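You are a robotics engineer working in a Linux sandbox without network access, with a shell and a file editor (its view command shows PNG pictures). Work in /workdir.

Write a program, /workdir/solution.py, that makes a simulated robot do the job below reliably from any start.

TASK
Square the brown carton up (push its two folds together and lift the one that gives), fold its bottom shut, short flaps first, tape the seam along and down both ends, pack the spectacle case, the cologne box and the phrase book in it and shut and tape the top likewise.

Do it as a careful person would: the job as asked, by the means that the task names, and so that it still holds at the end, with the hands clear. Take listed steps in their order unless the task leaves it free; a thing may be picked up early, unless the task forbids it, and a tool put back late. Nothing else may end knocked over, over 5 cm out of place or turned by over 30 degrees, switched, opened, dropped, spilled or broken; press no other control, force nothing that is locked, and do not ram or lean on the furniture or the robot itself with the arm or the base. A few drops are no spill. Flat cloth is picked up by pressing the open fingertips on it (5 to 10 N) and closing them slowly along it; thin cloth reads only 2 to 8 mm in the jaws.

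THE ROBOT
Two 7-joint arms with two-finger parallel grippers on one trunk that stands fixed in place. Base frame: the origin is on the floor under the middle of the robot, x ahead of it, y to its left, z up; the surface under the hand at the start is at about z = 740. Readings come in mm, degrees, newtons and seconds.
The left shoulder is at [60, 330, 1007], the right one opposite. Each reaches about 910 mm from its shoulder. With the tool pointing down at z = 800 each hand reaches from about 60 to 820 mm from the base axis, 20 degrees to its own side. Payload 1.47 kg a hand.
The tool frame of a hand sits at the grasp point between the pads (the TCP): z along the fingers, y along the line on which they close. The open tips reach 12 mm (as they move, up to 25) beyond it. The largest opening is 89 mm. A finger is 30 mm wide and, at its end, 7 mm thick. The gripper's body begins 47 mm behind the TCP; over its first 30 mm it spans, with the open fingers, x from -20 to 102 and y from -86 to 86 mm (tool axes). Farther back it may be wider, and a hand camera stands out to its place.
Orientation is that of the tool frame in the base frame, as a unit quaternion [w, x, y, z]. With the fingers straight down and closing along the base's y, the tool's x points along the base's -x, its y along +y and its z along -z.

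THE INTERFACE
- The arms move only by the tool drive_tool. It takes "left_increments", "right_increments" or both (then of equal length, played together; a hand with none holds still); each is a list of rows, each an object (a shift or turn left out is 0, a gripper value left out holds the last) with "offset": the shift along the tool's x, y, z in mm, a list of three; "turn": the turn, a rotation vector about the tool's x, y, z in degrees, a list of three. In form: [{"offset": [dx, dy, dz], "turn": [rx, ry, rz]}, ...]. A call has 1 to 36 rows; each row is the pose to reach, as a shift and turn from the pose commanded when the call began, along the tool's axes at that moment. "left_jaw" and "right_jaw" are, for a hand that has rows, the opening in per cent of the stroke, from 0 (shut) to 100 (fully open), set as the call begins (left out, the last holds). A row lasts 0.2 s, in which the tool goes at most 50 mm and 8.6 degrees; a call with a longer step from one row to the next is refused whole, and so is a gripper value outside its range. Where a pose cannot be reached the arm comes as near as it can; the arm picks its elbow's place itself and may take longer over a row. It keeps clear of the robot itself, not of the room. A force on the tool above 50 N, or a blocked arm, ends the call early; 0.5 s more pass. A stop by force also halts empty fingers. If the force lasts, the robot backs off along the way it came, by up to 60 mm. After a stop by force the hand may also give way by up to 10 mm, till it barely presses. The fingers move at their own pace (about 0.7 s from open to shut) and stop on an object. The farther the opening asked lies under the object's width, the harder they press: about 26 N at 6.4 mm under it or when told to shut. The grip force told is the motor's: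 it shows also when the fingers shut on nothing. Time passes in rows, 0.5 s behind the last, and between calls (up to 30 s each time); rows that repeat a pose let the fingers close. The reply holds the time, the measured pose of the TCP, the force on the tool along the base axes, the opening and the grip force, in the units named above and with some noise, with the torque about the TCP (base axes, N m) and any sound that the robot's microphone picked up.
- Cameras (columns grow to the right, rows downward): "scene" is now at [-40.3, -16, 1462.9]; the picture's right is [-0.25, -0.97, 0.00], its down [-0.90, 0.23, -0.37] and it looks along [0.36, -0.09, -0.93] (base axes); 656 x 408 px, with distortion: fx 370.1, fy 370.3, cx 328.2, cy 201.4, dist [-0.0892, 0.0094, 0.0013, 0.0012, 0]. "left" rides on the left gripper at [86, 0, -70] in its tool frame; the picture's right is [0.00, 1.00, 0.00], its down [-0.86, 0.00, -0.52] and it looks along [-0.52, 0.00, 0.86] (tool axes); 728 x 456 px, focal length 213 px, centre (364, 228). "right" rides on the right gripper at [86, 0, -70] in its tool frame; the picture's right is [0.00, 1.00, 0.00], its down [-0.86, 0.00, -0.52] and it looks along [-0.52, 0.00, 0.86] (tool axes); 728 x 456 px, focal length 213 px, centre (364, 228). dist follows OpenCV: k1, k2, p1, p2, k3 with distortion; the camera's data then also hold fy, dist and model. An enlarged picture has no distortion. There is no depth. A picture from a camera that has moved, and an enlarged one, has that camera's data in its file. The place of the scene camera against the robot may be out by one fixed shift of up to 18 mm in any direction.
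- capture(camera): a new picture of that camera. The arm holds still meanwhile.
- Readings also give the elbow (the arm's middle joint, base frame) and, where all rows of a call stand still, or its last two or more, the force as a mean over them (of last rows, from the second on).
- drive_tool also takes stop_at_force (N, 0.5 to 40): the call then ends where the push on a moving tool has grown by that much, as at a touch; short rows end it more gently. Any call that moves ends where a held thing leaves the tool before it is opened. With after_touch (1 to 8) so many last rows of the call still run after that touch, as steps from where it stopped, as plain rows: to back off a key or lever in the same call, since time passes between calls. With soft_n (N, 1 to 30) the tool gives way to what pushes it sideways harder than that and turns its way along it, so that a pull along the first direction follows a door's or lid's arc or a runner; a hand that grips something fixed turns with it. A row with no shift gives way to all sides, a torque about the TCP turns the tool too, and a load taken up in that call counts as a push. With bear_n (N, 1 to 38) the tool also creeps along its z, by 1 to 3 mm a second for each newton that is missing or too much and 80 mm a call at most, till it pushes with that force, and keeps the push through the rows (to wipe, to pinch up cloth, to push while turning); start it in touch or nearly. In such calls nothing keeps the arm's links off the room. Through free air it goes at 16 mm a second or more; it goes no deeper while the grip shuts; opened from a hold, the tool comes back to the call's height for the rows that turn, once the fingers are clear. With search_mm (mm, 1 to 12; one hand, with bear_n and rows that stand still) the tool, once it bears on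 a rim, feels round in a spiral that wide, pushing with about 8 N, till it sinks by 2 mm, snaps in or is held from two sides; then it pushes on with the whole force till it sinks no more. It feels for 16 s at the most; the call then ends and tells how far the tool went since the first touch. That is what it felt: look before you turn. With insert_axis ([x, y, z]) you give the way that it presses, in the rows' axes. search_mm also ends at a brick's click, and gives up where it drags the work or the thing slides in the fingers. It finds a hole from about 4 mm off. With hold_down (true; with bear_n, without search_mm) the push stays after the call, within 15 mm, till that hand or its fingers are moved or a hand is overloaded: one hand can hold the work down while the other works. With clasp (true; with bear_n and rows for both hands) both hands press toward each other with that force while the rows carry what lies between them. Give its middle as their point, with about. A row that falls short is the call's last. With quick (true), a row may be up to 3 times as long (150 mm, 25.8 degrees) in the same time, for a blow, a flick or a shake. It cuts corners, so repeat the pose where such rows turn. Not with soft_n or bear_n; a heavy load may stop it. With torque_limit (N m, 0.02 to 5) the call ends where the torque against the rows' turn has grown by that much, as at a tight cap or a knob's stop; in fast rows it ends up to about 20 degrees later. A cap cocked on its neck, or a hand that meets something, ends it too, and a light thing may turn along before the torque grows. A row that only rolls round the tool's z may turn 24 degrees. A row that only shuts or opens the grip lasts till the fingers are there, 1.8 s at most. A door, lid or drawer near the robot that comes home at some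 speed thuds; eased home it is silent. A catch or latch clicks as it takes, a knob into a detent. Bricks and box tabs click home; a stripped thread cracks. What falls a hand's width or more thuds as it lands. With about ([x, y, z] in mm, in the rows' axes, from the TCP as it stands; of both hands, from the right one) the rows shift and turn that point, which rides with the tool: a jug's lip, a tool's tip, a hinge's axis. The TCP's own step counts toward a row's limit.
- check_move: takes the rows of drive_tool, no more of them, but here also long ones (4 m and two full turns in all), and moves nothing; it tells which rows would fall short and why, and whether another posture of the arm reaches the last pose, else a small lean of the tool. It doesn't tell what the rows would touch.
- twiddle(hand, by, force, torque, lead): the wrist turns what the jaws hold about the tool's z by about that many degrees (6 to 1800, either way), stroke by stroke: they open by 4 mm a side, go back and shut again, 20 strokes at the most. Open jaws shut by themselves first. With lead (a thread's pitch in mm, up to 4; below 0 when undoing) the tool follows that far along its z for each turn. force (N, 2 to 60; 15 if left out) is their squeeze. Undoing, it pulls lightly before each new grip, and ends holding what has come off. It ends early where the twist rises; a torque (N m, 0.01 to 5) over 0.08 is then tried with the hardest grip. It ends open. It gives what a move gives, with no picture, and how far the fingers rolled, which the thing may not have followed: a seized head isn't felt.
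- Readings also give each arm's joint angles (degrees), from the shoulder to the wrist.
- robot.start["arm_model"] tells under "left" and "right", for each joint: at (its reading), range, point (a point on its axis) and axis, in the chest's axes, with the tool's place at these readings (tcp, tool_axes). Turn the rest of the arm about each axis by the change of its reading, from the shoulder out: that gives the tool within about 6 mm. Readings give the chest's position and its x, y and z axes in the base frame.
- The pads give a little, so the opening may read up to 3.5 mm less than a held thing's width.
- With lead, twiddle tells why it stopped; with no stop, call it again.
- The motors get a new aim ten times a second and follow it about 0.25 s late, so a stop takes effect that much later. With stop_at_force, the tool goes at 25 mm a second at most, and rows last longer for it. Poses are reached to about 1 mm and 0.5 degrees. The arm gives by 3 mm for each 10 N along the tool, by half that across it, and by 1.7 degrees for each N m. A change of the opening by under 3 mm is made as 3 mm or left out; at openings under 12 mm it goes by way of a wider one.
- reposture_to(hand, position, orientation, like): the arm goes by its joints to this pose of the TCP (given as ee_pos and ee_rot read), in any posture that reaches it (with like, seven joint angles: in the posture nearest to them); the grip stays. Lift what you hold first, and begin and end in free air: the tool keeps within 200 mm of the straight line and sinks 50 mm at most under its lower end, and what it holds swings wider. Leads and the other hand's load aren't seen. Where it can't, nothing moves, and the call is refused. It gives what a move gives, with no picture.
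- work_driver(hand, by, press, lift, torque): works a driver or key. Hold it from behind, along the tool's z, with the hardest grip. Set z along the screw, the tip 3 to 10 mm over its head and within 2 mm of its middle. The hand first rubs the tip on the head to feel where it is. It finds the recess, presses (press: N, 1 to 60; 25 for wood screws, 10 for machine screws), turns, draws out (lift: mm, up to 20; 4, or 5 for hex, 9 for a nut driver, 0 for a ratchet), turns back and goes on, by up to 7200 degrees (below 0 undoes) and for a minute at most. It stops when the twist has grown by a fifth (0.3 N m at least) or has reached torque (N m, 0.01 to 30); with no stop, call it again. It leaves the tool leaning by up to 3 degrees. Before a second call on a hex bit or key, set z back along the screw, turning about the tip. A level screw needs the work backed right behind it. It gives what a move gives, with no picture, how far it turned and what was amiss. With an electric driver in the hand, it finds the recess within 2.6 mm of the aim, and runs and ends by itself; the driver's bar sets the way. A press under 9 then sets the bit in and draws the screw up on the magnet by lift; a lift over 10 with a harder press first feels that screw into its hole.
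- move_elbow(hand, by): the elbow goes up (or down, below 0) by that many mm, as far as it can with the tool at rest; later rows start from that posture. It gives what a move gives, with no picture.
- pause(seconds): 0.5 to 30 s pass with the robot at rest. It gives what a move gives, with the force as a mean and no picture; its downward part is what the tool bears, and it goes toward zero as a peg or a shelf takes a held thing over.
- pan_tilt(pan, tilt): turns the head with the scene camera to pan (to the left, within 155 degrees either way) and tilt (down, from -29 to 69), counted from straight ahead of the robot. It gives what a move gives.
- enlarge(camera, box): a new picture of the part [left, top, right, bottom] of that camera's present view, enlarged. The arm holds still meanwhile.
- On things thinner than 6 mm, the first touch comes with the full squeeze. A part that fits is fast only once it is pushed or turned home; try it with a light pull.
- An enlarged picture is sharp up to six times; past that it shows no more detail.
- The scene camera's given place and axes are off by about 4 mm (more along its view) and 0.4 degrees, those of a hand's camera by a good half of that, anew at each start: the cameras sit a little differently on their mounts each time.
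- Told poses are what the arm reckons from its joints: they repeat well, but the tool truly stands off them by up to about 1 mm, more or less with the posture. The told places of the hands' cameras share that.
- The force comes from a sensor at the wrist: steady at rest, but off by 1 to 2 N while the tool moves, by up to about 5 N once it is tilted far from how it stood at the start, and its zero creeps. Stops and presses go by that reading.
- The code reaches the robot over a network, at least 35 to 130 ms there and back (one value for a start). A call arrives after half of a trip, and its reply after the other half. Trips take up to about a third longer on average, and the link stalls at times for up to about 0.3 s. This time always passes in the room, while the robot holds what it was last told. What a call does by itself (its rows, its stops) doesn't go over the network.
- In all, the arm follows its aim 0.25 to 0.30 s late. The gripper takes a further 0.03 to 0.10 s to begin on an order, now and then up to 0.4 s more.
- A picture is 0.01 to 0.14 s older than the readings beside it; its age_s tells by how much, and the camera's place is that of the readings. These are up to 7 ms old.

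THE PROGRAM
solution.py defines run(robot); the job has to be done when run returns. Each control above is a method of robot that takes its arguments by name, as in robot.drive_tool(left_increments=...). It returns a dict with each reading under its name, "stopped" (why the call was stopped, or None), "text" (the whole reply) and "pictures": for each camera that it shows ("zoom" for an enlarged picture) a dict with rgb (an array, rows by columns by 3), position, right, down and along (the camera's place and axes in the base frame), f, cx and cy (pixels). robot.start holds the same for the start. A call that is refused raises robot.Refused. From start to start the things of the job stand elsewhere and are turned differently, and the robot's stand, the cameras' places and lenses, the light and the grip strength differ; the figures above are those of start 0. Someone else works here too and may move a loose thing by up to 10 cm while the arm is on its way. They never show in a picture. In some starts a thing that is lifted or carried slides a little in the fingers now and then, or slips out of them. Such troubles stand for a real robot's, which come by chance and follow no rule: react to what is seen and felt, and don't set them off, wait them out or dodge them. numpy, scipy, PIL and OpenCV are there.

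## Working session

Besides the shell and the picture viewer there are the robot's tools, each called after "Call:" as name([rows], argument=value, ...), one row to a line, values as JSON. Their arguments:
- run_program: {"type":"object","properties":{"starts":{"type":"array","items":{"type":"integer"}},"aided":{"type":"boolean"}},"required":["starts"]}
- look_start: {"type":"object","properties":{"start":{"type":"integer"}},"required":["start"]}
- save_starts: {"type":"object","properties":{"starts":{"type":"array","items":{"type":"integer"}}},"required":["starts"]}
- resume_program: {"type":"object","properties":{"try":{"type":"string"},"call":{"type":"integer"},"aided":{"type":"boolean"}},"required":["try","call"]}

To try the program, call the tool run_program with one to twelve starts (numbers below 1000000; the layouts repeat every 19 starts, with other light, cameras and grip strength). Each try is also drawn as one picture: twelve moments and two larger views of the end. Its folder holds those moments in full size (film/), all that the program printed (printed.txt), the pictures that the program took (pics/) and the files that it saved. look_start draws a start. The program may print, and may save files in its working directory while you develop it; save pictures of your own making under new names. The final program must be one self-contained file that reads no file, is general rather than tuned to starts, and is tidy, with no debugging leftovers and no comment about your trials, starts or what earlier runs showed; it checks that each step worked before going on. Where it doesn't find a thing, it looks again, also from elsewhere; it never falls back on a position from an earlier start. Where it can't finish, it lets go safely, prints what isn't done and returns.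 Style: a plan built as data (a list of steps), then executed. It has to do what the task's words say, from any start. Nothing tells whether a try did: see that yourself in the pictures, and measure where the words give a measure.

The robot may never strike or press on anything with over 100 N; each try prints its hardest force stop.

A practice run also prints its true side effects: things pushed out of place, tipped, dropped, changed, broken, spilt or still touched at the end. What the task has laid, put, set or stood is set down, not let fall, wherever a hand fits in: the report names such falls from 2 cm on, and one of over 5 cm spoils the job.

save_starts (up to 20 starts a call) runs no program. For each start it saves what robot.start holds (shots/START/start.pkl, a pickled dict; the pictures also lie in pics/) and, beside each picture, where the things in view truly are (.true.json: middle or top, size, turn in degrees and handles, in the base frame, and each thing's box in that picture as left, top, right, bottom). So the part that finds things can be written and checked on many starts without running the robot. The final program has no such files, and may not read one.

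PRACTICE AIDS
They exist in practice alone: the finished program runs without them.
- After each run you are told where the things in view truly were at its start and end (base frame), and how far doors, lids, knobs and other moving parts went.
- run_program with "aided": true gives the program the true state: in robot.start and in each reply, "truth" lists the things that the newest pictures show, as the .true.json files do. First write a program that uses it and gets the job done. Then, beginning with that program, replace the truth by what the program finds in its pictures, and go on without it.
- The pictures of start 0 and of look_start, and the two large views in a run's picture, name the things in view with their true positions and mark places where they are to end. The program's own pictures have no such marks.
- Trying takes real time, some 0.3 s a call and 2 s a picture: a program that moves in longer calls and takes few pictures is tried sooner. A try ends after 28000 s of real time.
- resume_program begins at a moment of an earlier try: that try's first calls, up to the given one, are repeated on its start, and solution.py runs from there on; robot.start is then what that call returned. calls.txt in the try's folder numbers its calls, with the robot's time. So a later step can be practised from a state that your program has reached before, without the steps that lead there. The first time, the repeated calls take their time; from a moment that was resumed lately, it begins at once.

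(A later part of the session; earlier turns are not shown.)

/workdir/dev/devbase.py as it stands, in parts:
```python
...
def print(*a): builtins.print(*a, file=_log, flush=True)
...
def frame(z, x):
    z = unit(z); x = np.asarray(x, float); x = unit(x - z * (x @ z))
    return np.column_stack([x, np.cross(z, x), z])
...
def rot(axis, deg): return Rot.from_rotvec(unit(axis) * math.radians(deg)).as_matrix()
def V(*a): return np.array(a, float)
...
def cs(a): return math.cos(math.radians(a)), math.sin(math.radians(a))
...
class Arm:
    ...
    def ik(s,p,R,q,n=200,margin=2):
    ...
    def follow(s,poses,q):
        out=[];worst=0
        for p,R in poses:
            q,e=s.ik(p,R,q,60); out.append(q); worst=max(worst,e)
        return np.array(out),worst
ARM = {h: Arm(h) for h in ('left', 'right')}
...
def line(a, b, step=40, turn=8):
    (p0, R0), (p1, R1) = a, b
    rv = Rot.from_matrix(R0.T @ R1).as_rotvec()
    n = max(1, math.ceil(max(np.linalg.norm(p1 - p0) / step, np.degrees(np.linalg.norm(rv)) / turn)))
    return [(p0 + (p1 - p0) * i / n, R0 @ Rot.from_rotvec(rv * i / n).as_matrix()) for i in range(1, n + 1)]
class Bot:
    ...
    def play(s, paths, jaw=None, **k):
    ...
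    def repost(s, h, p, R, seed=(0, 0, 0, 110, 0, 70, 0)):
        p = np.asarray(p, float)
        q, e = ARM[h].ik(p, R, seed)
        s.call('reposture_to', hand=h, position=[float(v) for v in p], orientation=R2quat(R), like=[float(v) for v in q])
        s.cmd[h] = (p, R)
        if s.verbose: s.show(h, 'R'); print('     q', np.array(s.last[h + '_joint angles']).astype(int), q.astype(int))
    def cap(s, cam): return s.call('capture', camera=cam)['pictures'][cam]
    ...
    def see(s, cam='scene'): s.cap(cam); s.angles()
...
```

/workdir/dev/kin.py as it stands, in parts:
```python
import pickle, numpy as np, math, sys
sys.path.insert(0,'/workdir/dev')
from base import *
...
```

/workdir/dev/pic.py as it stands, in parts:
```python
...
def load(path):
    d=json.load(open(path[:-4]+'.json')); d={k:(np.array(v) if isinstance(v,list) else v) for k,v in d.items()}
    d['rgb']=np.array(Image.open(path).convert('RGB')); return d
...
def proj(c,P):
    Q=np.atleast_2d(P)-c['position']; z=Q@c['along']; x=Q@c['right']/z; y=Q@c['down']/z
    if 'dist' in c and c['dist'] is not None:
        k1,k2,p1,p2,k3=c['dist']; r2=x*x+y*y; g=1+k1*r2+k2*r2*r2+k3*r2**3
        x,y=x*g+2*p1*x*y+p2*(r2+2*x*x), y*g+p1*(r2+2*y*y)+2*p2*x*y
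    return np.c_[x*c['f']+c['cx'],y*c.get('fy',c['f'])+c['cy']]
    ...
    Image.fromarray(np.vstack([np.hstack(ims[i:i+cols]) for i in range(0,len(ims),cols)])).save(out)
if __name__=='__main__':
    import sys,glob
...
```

```bash
cd /workdir && cat shots/0/pics/000_scene.true.json | head -c 5000; ls shots/0 shots/0/pics; cat runs/014*/printed.txt; cat runs/014*/log.txt
```

```text
{"time_s": 0.0, "things": [{"name": "brown carton", "centre": [457.0, -149.0, 742.0], "size": [210.0, 96.0, 4.0], "yaw": -78.0, "tilt": 0, "foot_top_z": [740.0, 743.0]}, {"name": "spectacle case", "centre": [381.0, 153.0, 757.0], "size": [150.0, 54.0, 34.0], "yaw": 11.0, "tilt": 0, "foot_top_z": [740.0, 774.0], "box": [181, 132, 225, 199]}, {"name": "brown carton inside", "top": [416.0, -158.0, 813.0], "size": [198.0, 128.0], "yaw": -78.0}, {"name": "cologne box", "centre": [289.0, 31.0, 758.0], "size": [56.0, 100.0, 36.0], "yaw": 62.0, "tilt": 0, "foot_top_z": [740.0, 776.0], "box": [244, 162, 287, 217]}, {"name": "phrase book", "centre": [539.0, 101.0, 753.0], "size": [58.0, 84.0, 26.0], "yaw": 25.0, "tilt": 0, "foot_top_z": [740.0, 766.0], "box": [194, 82, 240, 123]}, {"name": "brown carton back bottom flap", "centre": [403.0, -303.0, 751.0], "handles": [[383.0, -342.0, 751.0]], "moves": "turns", "axis": [0.2, -0.98, 0.0], "pivot": [438.0, -296.0, 751.0], "now": 0.0, "shut_open": [90.0, 0.0], "box": [354, 86, 446, 142]}, {"name": "brown carton back wall", "centre": [485.0, -286.0, 751.0], "moves": "turns", "axis": [-0.98, -0.2, 0.0], "pivot": [507.0, -389.0, 749.0], "now": 178.0, "shut_open": [90.0, 0.0], "box": [334, 57, 431, 119]}, {"name": "brown carton back top flap", "centre": [568.0, -269.0, 751.0], "handles": [[594.0, -264.0, 751.0]], "moves": "turns", "axis": [-0.2, 0.98, 0.0],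 "pivot": [533.0, -276.0, 751.0], "now": 0.0, "shut_open": [90.0, 0.0], "box": [322, 38, 408, 87]}, {"name": "brown carton front bottom flap", "centre": [375.0, -166.0, 742.0], "handles": [[342.0, -138.0, 742.0]], "moves": "turns", "axis": [-0.2, 0.98, 0.0], "pivot": [410.0, -159.0, 742.0], "now": 0.0, "shut_open": [90.0, 0.0], "box": [299, 118, 394, 169]}, {"name": "brown carton left bottom flap", "centre": [372.0, -131.0, 748.0], "handles": [[350.0, -158.0, 749.0]], "moves": "turns", "axis": [0.2, -0.98, 0.03], "pivot": [407.0, -124.0, 748.0], "now": 0.0, "shut_open": [90.0, 0.0], "box": [297, 117, 366, 166]}, {"name": "brown carton left wall", "centre": [450.0, -115.0, 748.0], "moves": "turns", "axis": [-0.98, -0.2, 0.0], "pivot": [464.0, -183.0, 749.0], "now": 2.0, "shut_open": [90.0, 0.0], "box": [279, 88, 352, 142]}, {"name": "brown carton front top flap", "centre": [539.0, -132.0, 742.0], "handles": [[566.0, -127.0, 742.0]], "moves": "turns", "axis": [0.2, -0.98, 0.0], "pivot": [504.0, -139.0, 742.0], "now": 0.0, "shut_open": [90.0, 0.0], "box": [269, 68, 334, 110]}, {"name": "red tape gun", "centre": [462.0, -555.0, 769.0], "size": [307.0, 125.0, 58.0], "yaw": -14.0, "tilt": 0, "foot_top_z": [740.0, 798.0], "handles": [[367.0, -549.0, 769.0]], "box": [459, 13, 519, 125]}, {"name": "brown carton left top flap", "centre": [528.0, -99.0, 748.0], "handles": [[555.0, -93.0, 748.0]], "moves": "turns", "axis": [-0.2, 0.98, -0.03], "pivot": [493.0, -106.0, 748.0], "now": 0.0, "shut_open": [90.0, 0.0], "box": [270, 68, 334, 111]}, {"name": "carton leaflet", "centre": [762.0, -163.0, 873.0], "size": [420.0, 193.0, 265.0], "yaw": -89.0, "tilt": 0, "foot_top_z": [740.0, 1005.0], "box": [211, -22, 392, 62]}]}shots/0:
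pics
start.pkl

shots/0/pics:
000_left.json
000_left.png
000_left.true.json
000_right.json
000_right.png
000_right.true.json
000_scene.json
000_scene.png
000_scene.true.json
1 l [399.9 150.4 999.6] e [-0.1  0.4 -0.4] 0.1 F [ 0.  -0.1 -0.3] T [0.03, -0.02, 0.0] w 88.7
2R r [ 400.2 -400.1 1000. ] e [ 0.2 -0.1  0. ] 0.2 F [-0.3  0.2 -0.2] T [-0.03, -0.04, 0.0] w 88.7
     q [ -4 -25  -5 135  -2  69  -9] [ -5 -25  -5 135  -2  69  -9]
   wall 2 ? | B lrfb 0 ? 0 0 | T 0 ? 0 0 ([390.0, -40.0, 742.0], -90.0, 0)
5 r [ 412.  -471.1  871.7] e [-0.2  0.7  0.2] 0.3 F [ 0.1  0.1 -0.3] T [0.0, -0.01, 0.0] w 61.9
6 r [ 411.9 -471.9  771.6] e [-0.3 -0.1  0.1] 0.2 F [-0.4 -0.5  0. ] T [0.06, -0.03, 0.06] w 61.9
7 r [ 411.8 -471.7  771.3] e [-0.4  0.1 -0.2] 0.2 F [ 0.9 -0.6  0.2] T [-0.04, -0.12, 0.0] w 22.1
   wall 2 ? | B lrfb 0 ? 0 0 | T 0 ? 0 0 ([390.0, -40.0, 742.0], -90.0, 0)
10 r [ 411.6 -471.7  800.6] e [-0.6  0.1 -0.9] 0.1 F [-0.1 -0.3 -4.2] T [-0.1, 0.3, 0.04] w 22.1
{'name': 'red tape gun', 'centre': [464.0, -445.0, 798.0], 'size': [307.0, 125.0, 58.0], 'yaw': 10.0, 'tilt': 0, 'foot_top_z': [769.0, 828.0], 'handles': [[375.0, -478.0, 798.0]]}
12 r [ 412.1 -471.6 1001. ] e [-0.1  0.2 -0.5] 0.2 F [ 0.  -0.5 -4. ] T [-0.08, 0.33, 0.06] w 22.1
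   wall 2 2 | B lrfb 0 0 0 ? | T 0 0 0 0 ([390.0, -40.0, 742.0], -90.0, 0)
{'name': 'red tape gun', 'centre': [464.0, -445.0, 999.0], 'size': [307.0, 125.0, 58.0], 'yaw': 10.0, 'tilt': 0, 'foot_top_z': [969.0, 1029.0], 'handles': [[375.0, -478.0, 999.0]]}
14R l [320.4   0.2 849.3] e [ 0.4  0.2 -0.7] 0.3 F [0.  0.1 1. ] T [0.06, -0.01, -0.01] w 88.7
     q [ 38  -5  10 150  62  22 -96] [ 38  -6  10 150  61  23 -96]
15 l [320.2   0.  850.7] e [0.2 0.  0.7] 0.2 F [0.  0.  0.6] T [0.05, 0.01, 0.0] w 0.0
16 l [310.3  45.  790. ] e [0.3 0.  0. ] 0.3 F [ 0.4 -0.1  1. ] T [0.09, 0.02, -0.01] w 0.0
   >> stopped in row 9 (left hand): the force on the tool changed 
17 l [310.5  44.8 776.4] e [0. 0. 0.] 0.0 F [-0.1  0.3  1.5] T [0.06, 0.02, -0.01] w 0.0
18 l [310.4  44.8 776.1] e [-0.1  0.   2.7] 0.3 F [-0.5  1.4  7.9] T [0.08, 0.02, 0.0] w 0.0
19 r [ 423.3 -146.  1057.7] e [ 0.3 -0.4  1. ] 0.5 F [ 0.6  0.5 -3.8] T [-0.26, -0.03, 0.07] w 22.1
   wall 2 2 | B lrfb 0 0 0 0 | T 0 ? 0 0 ([390.0, -40.0, 742.0], -90.0, 0)
{'name': 'red tape gun', 'centre': [421.0, -110.0, 1010.0], 'size': [307.0, 125.0, 58.0], 'yaw': 88.0, 'tilt': 89, 'foot_top_z': [845.0, 1176.0], 'handles': [[421.0, -159.0, 1092.0]]}
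23 r [ 422.8 -145.5  976.7] e [-0.2  0.1  0. ] 0.1 F [ 0.7  0.5 -3.6] T [-0.26, -0.02, 0.08] w 22.1
   >> stopped in row 10 (right hand): the force on the tool change
24 r [ 422.8 -145.2  961.4] e [0. 0. 0.] 0.0 F [ 0.5  0.8 -3.2] T [-0.24, 0.0, 0.1] w 22.1
25 r [ 423.9 -145.5  961.5] e [ 1.1 -0.3  2.1] 0.3 F [0.2 0.3 2.3] T [-0.13, 0.1, 0.11] w 22.1
27 r [ 423.2 -165.3  960.9] e [ 0.4 -0.1  1.5] 0.8 F [1.1 1.5 2.8] T [0.15, 0.11, 0.08] w 22.1
28 r [ 423.8 -185.4  961. ] e [ 1.  -0.2  1.6] 0.7 F [0.6 0.9 3.2] T [0.21, 0.08, 0.04] w 22.1
29 r [ 423.4 -205.2  961. ] e [0.6 0.  1.6] 0.8 F [0.5 1.4 3.5] T [0.2, 0.09, 0.08] w 22.1
30 r [ 423.6 -225.4  961.1] e [ 0.8 -0.2  1.7] 0.8 F [0.7 1.4 3.3] T [0.17, 0.09, 0.08] w 22.1
   wall 2 ? | B lrfb 0 ? 0 0 | T 0 ? 0 0 ([390.0, -40.0, 742.0], -90.0, 0)
33 r [ 423.  -226.   989.4] e [ 0.2 -0.8  0. ] 0.1 F [ 0.8  0.4 -3.6] T [-0.24, -0.02, 0.06] w 22.1
35 r [ 423.1 -255.4  989.3] e [ 0.3 -0.2 -0.1] 0.2 F [ 0.6  0.8 -4.3] T [-0.27, 0.05, 0.1] w 22.1
   wall 2 ? | B lrfb 0 ? 0 0 | T 0 ? 0 0 ([390.0, -40.0, 742.0], -90.0, 0)
```

```bash
cd /workdir && python3 dev/pic.py 3 3 600 zoom; cp /tmp/s.png /tmp/s3.png; python3 dev/pic.py 2 3 600 16-18; cp /tmp/s.png /tmp/s2.png; python3 dev/pic.py 14 3 600 20-40
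```

```text
5 ['002_zoom', '003_zoom', '006_zoom', '008_zoom', '010_zoom']
3 ['016_zoom', '017_zoom', '018_zoom']
7 ['024_scene', '025_right', '026_left', '031_left', '037_left', '038_scene', '040_left']
```

View /tmp/s3.png

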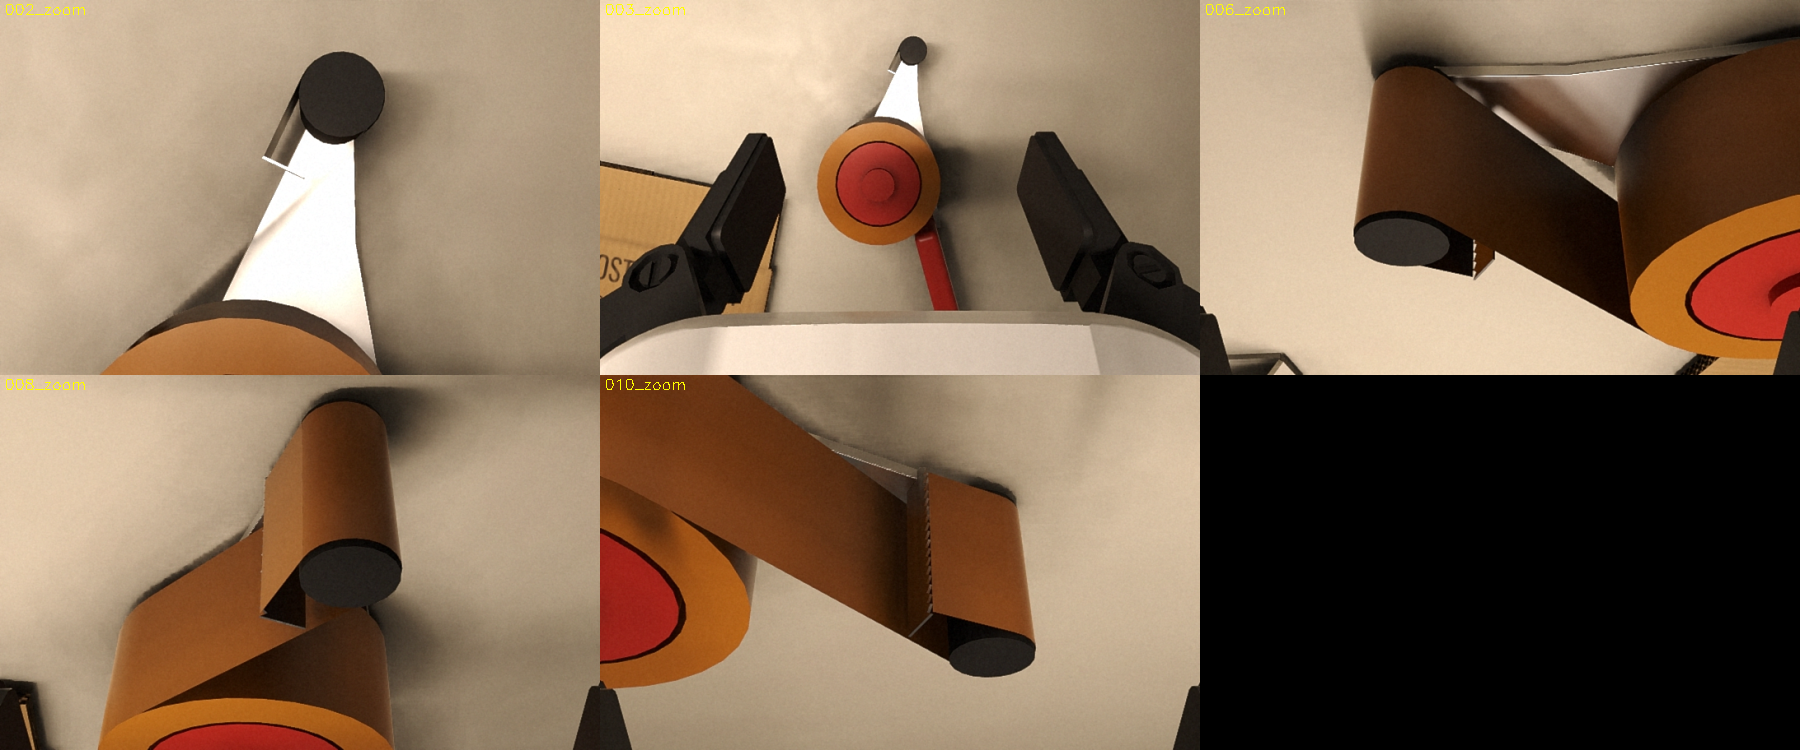

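View /tmp/s2.png

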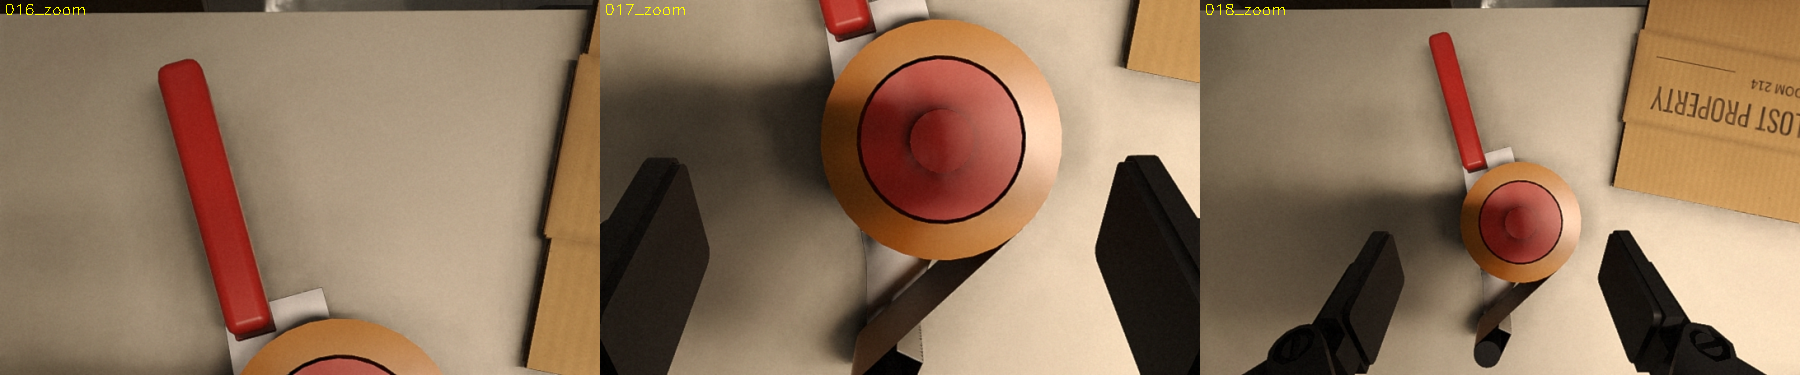

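View /tmp/s.png

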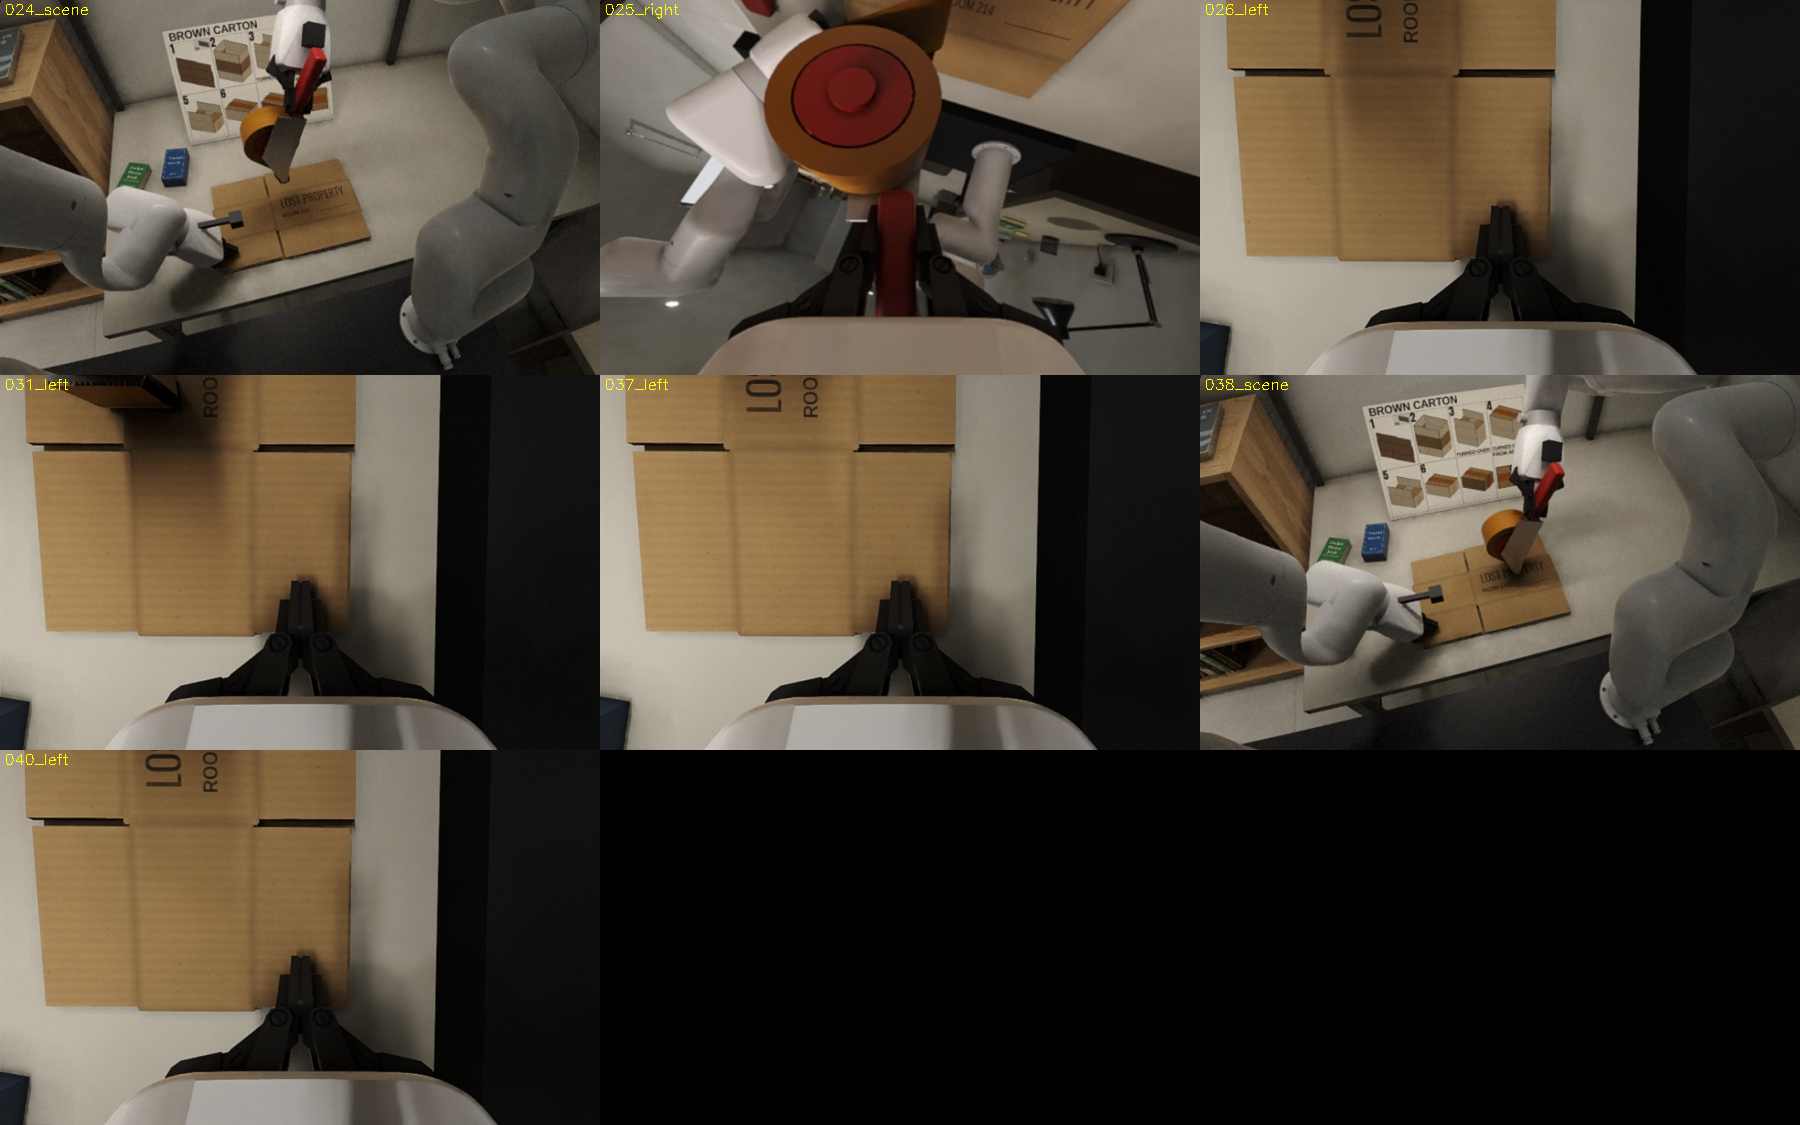

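```bash
cd /workdir && python3 dev/pic.py 2 2 900 8-11
```

```text
4 ['008_zoom', '009_zoom', '010_zoom', '011_zoom']
```

View /tmp/s.png

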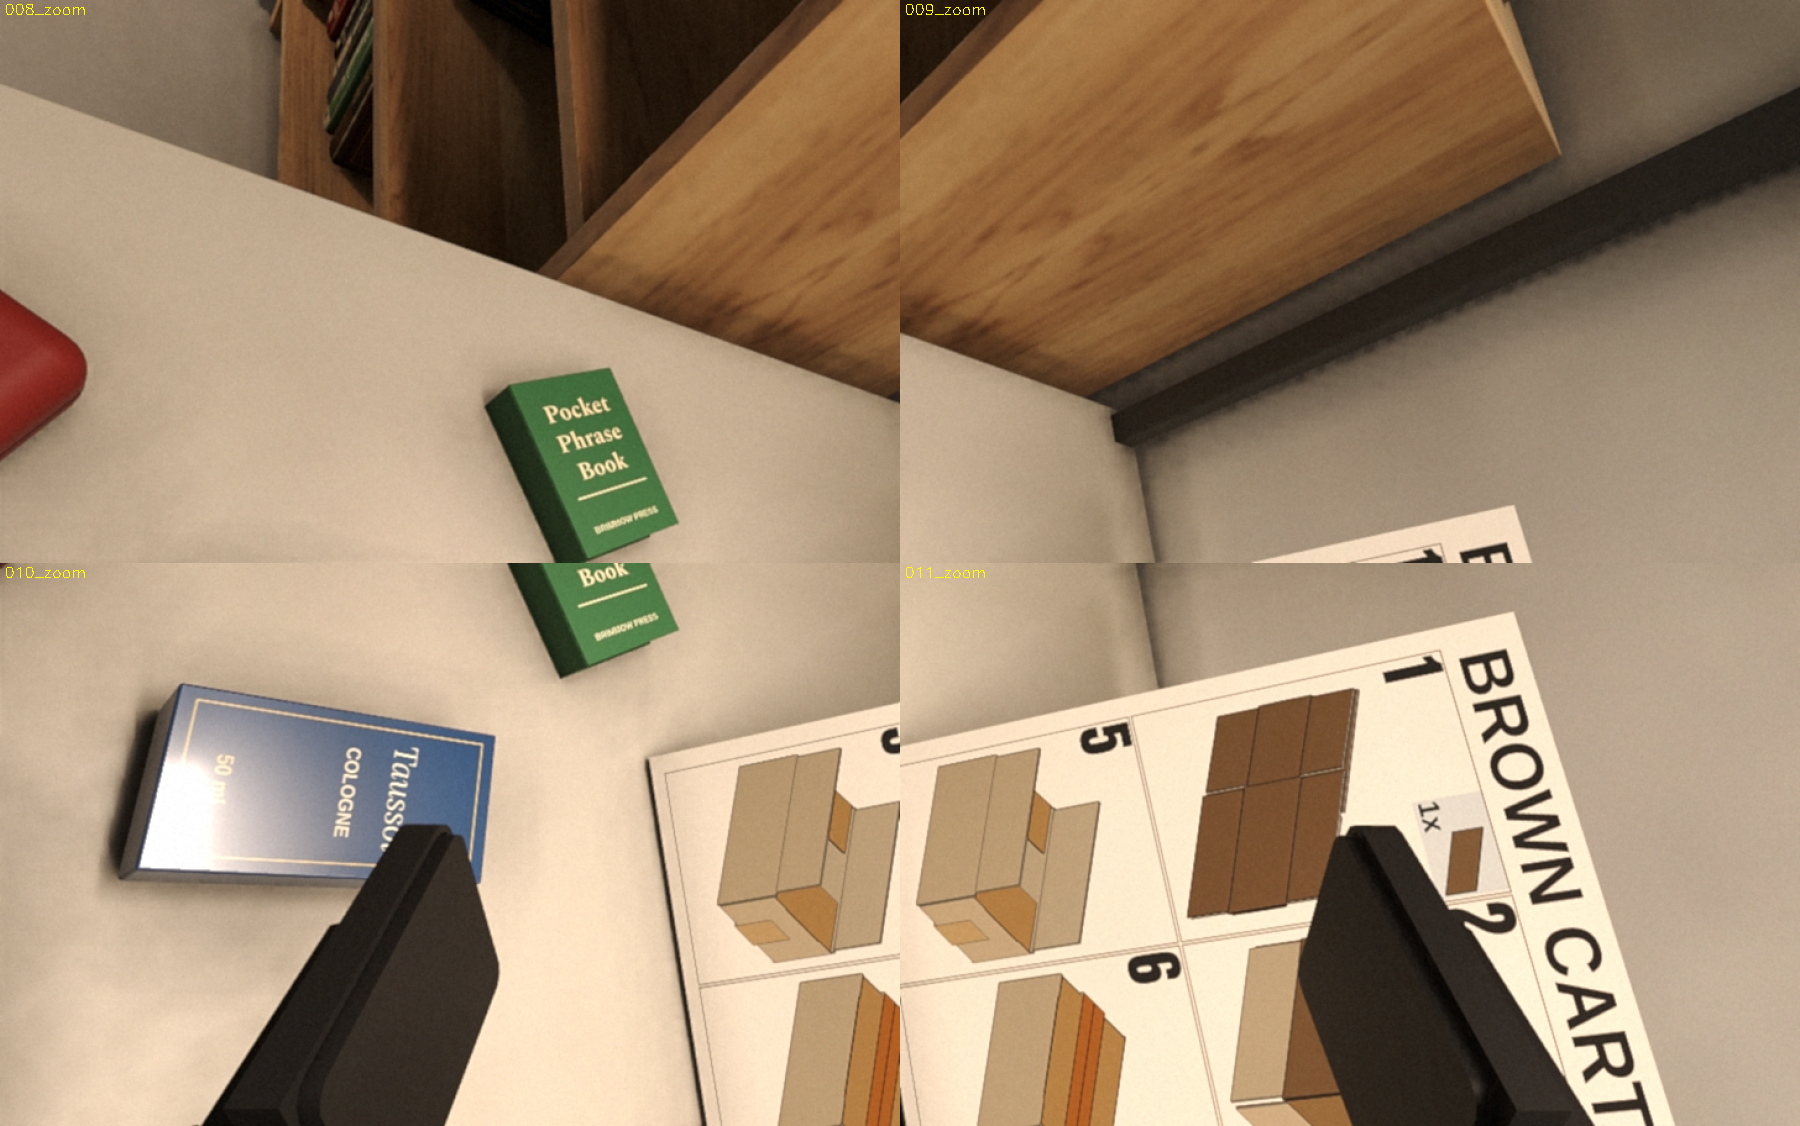

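```bash
cd /workdir && cat > dev/topview.py <<'EOF'
import sys,json,numpy as np,cv2
sys.path.insert(0,'/workdir/dev')
from pic import *
def top(c,z=740,x=(100,1000),y=(-900,600),s=3.):
    xs=np.arange(x[1],x[0],-s); ys=np.arange(y[1],y[0],-s)
    P=np.stack(np.broadcast_arrays(xs[:,None],ys[None,:],z*1.),-1)
    uv=proj(c,P.reshape(-1,3)).reshape(*P.shape[:2],2).astype(np.float32)
    return cv2.remap(c['rgb'],uv[...,0],uv[...,1],cv2.INTER_LINEAR)
if __name__=='__main__':
    ims=[]
    for k in range(19):
        c=load(f'/workdir/shots/{k}/pics/000_scene.png'); im=top(c,s=3.4)
        im=np.clip(im*(110/np.percentile(im,80)),0,255).astype(np.uint8).copy()
        px=lambda p:(int((600-p[1])/3.4),int((1000-p[0])/3.4))
        T={}
        for cam in('scene','left','right'):
            T.update({t['name']:t for t in json.load(open(f'/workdir/shots/{k}/pics/000_{cam}.true.json'))['things']})
        for n,t in T.items():
            if 'size' in t and 'centre' in t and n!='brown carton':
                a=np.radians(t['yaw']); R=np.array([[np.cos(a),-np.sin(a)],[np.sin(a),np.cos(a)]])
                P=np.array([[1,1],[1,-1],[-1,-1],[-1,1]])*t['size'][:2]/2@R.T+t['centre'][:2]
                cv2.polylines(im,[np.array([px(p) for p in P])],True,(0,255,255),1)
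        for xx in (200,400,600,800):
            for yy in range(-800,601,200): cv2.circle(im,px((xx,yy)),1,(255,255,0) if yy else (255,0,0),-1)
        cv2.putText(im,str(k),(4,14),0,.5,(255,255,0),1); ims.append(im)
    ims.append(ims[0]*0)
    Image.fromarray(np.vstack([np.hstack(ims[i:i+4]) for i in range(0,20,4)])).save('/tmp/s.png')
EOF
python3 dev/topview.py
```

```text
(no output)
```

View /tmp/s.png

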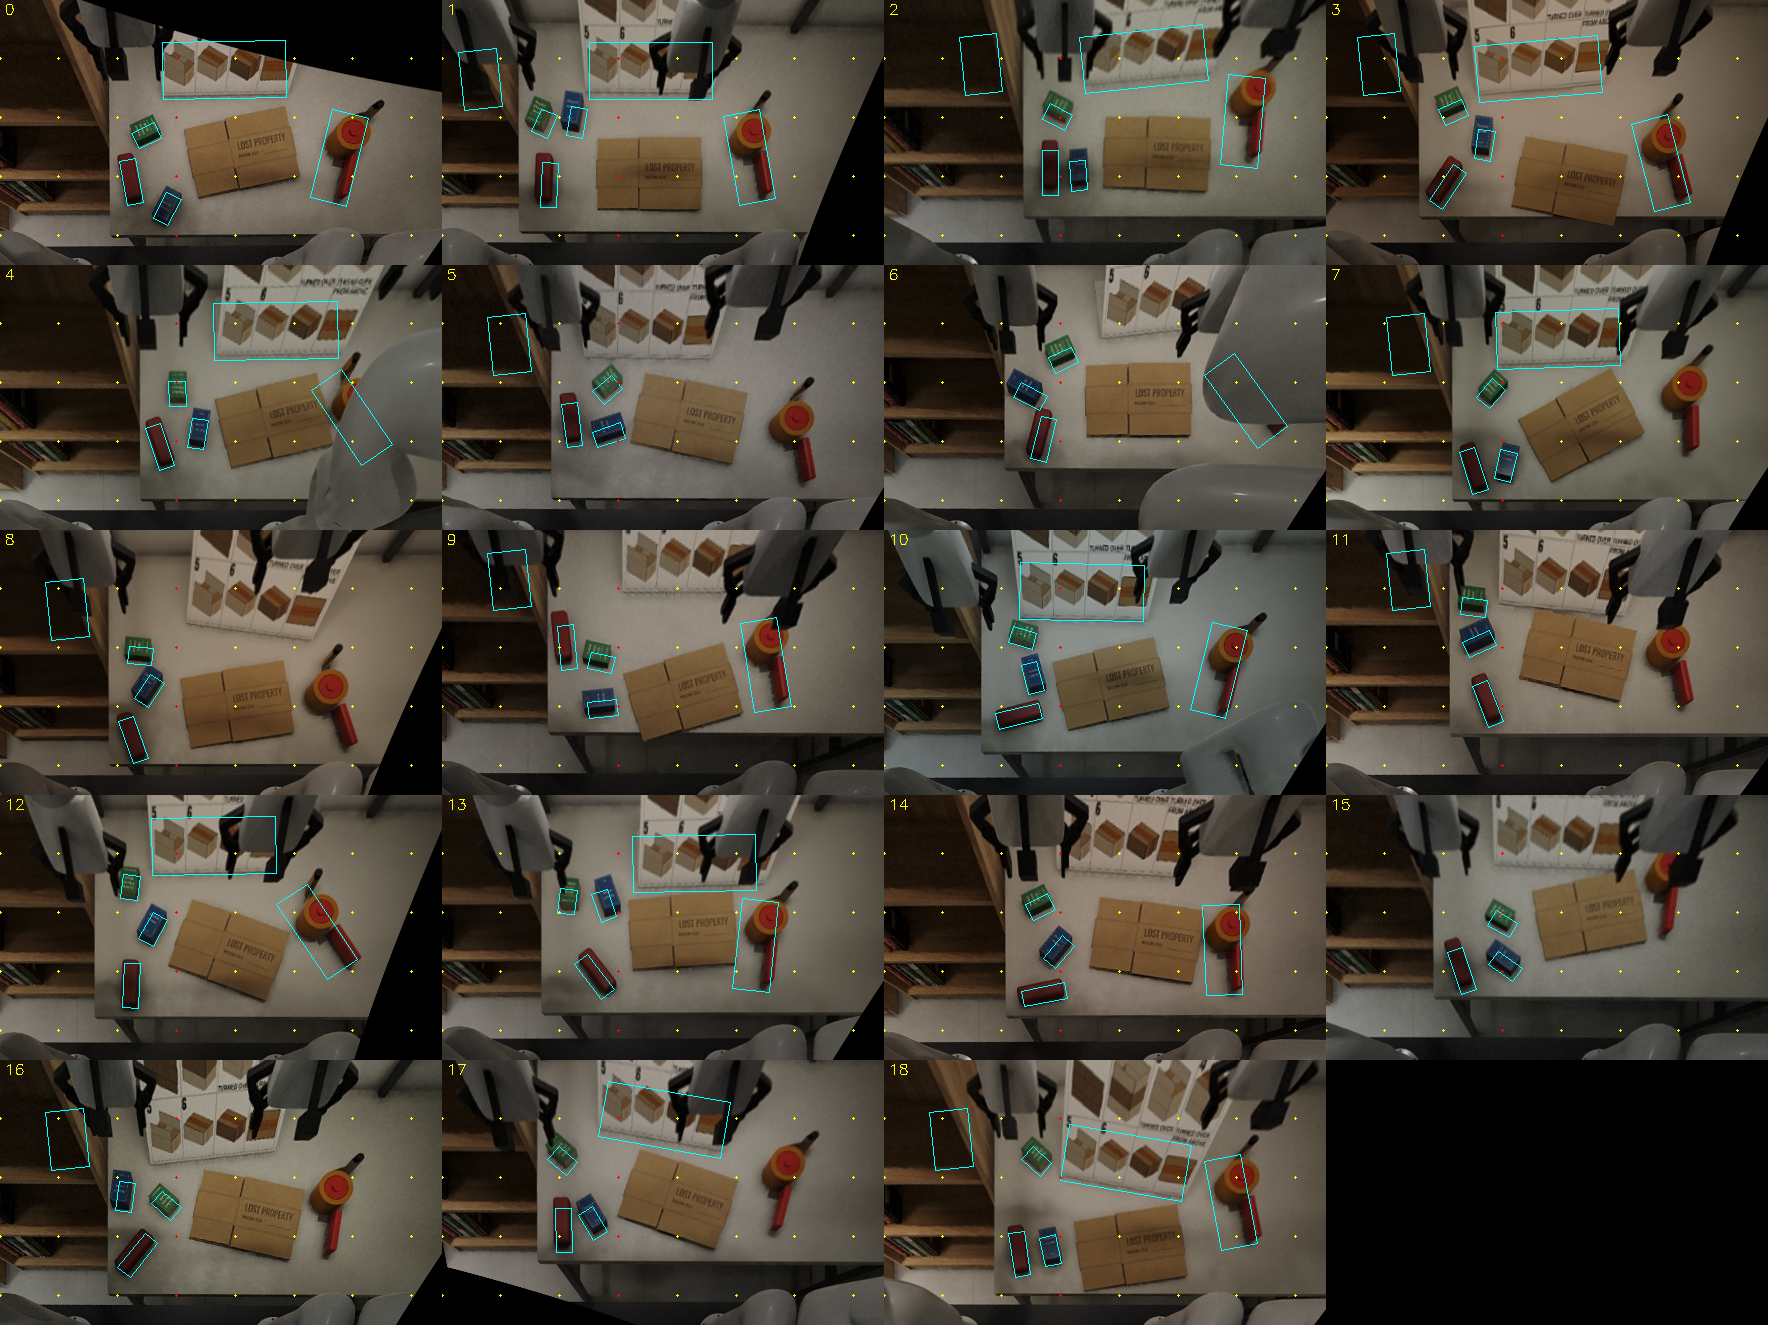

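```bash
cd /workdir
sed -n 45,60p runs/011*/calls.txt; tail -8 runs/011*/log.txt
cat > dev/e6.py <<'EOF'
def clasp_pose(C, Rc, side, half, roll, gam=35, tip=22):
    e1 = Rc[:, 0]; out = side * e1; up = rot(e1, roll) @ Z
    c, s = cs(gam); R = frame(-(c * out + s * up), up)
    return C + half * out - R @ V(15, 0, tip), R
SIDE = {'left': 1, 'right': -1}
def run(robot):
    b = Bot(robot); b.see()
    t = b.T['brown carton']; e1 = rot(Z, t['yaw'] + 180) @ X; Rc = np.column_stack([e1, Z, np.cross(e1, Z)])
    C = V(*t['centre'][:2], 808) - 19 * e1
    for h, s in SIDE.items():
        p, R = clasp_pose(C, Rc, s, 135, -45)
        b.repost(h, p + 120 * Z, R, seed=(-20 * s * s, 0, 0, 110, 0, 70, 90))
    both = lambda C, half, roll: {h: clasp_pose(C, Rc, s, half, roll) for h, s in SIDE.items()}
    def to(P, step=20, **k): b.play({h: line(b.cmd[h], P[h], step, 6) for h in P}, **k)
    to(both(C, 135, -45), jaw={'left': 65, 'right': 65}); b.see(); b.cap('left'); b.cap('right')
    for half in (115, 110, 106, 103):
        to(both(C, half, -45), step=3); b.see()
    C2 = C + 90 * Z
    to(both(C2, 103, -45), step=10); b.see()
    P = [both(C2, 103, r) for r in np.arange(-40, 46, 5)]
    b.play({h: [p[h] for p in P] for h in SIDE}); b.see()
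    to(both(V(*C[:2], 864), 103, 45), step=10)
    to(both(V(*C[:2], 850), 103, 45), step=1.5, stop_at_force=3); b.see()
    C3 = V(*C[:2], (b.cmd['left'][0] + b.cmd['left'][1] @ V(15, 0, 22))[2])
    to(both(C3, 135, 45), step=3); b.see()
    to(both(C3 + 150 * Z, 150, 45)); b.see()
    for k, v in b.fresh.items(): print(k, v['centre'] if 'centre' in v else '', v.get('pivot', ''))
EOF
cat dev/devbase.py dev/e6.py > solution.py
python3 - <<'EOF'
import os; os.chdir('/tmp')
exec(open('/workdir/solution.py').read())
Rc=np.column_stack([Y,Z,X])
import builtins
for C in (V(350,-130,810),V(390,-59,810),V(450,-200,810),V(576,-320,810)):
  for h,s in SIDE.items():
    q,e=ARM[h].ik(*clasp_pose(C+120*Z,Rc,s,135,-45),(-20,0,0,110,0,70,90))
    P=[clasp_pose(C,Rc,s,105,-45)]+[clasp_pose(C+90*Z,Rc,s,105,r) for r in range(-45,46,5)]
    Q,w=ARM[h].follow(P,q); builtins.print(C,h,round(e,1),round(w,1),Q[0].astype(int),Q[-1].astype(int))
EOF
```

```text
45 63.2 s capture
46 64.6 s drive_tool
47 64.7 s capture
48 66.1 s drive_tool
49 66.2 s capture
50 69.8 s drive_tool
51 70.0 s capture
52 90.5 s pause
53 90.6 s capture
to 80
   wall 82 82 | B lrfb 0 0 0 0 | T 0 0 0 0 ([389.0, -67.0, 804.0], -90.0, 36)
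   >> stops so far: 1, the hardest at 59 N
34 l [389.  133.2 950. ] e [-1.  -0.3  0. ] 0.5 F [-0.4 -0.6 -0.2] w 43.5
34 r [ 389.7 -368.1  946. ] e [-0.3 -0.3  1. ] 0.3 F [-0.1 -0.1 -0.1] w 44.9
   wall 74 74 | B lrfb 0 0 0 0 | T 0 0 0 0 ([389.0, -40.0, 742.0], -90.0, 0)
   >> stops so far: 1, the hardest at 59 N
   wall 74 74 | B lrfb 0 0 0 0 | T 0 0 0 0 ([389.0, -40.0, 742.0], -90.0, 0)
[ 350. -130.  810.] left 0.1 0.3 [  8   8  29 157 151  50 132] [143 -93 -84 109 141 -52 170]
[ 350. -130.  810.] right 0.0 29.4 [-23   2  -4 165  83  67 142] [-133 -108   74  116   44  176  173]
[390. -59. 810.] left 0.1 0.3 [  3   7  17 158 131  54 139] [137 -97 -81 103 141 -64 165]
[390. -59. 810.] right 0.3 91.8 [-16   4   9 162 103  61 142] [-128 -105   74  117   42  176  173]
[ 450. -200.  810.] left 0.0 0.2 [  8  25  30 132 148  38 131] [-10  95 101  68 139 -66 162]
[ 450. -200.  810.] right 0.0 97.6 [-25  17  -5 143  78  70 150] [  27  105 -110   95   49  176  173]
[ 576. -320.  810.] left 0.1 103.0 [ 39  45   3  92 137  28 156] [ 22 101 155  31  90 -83 159]
[ 576. -320.  810.] right 0.3 251.6 [-13  41 -27 106  80  89 161] [   7  103 -118   73   59  176  173]
```

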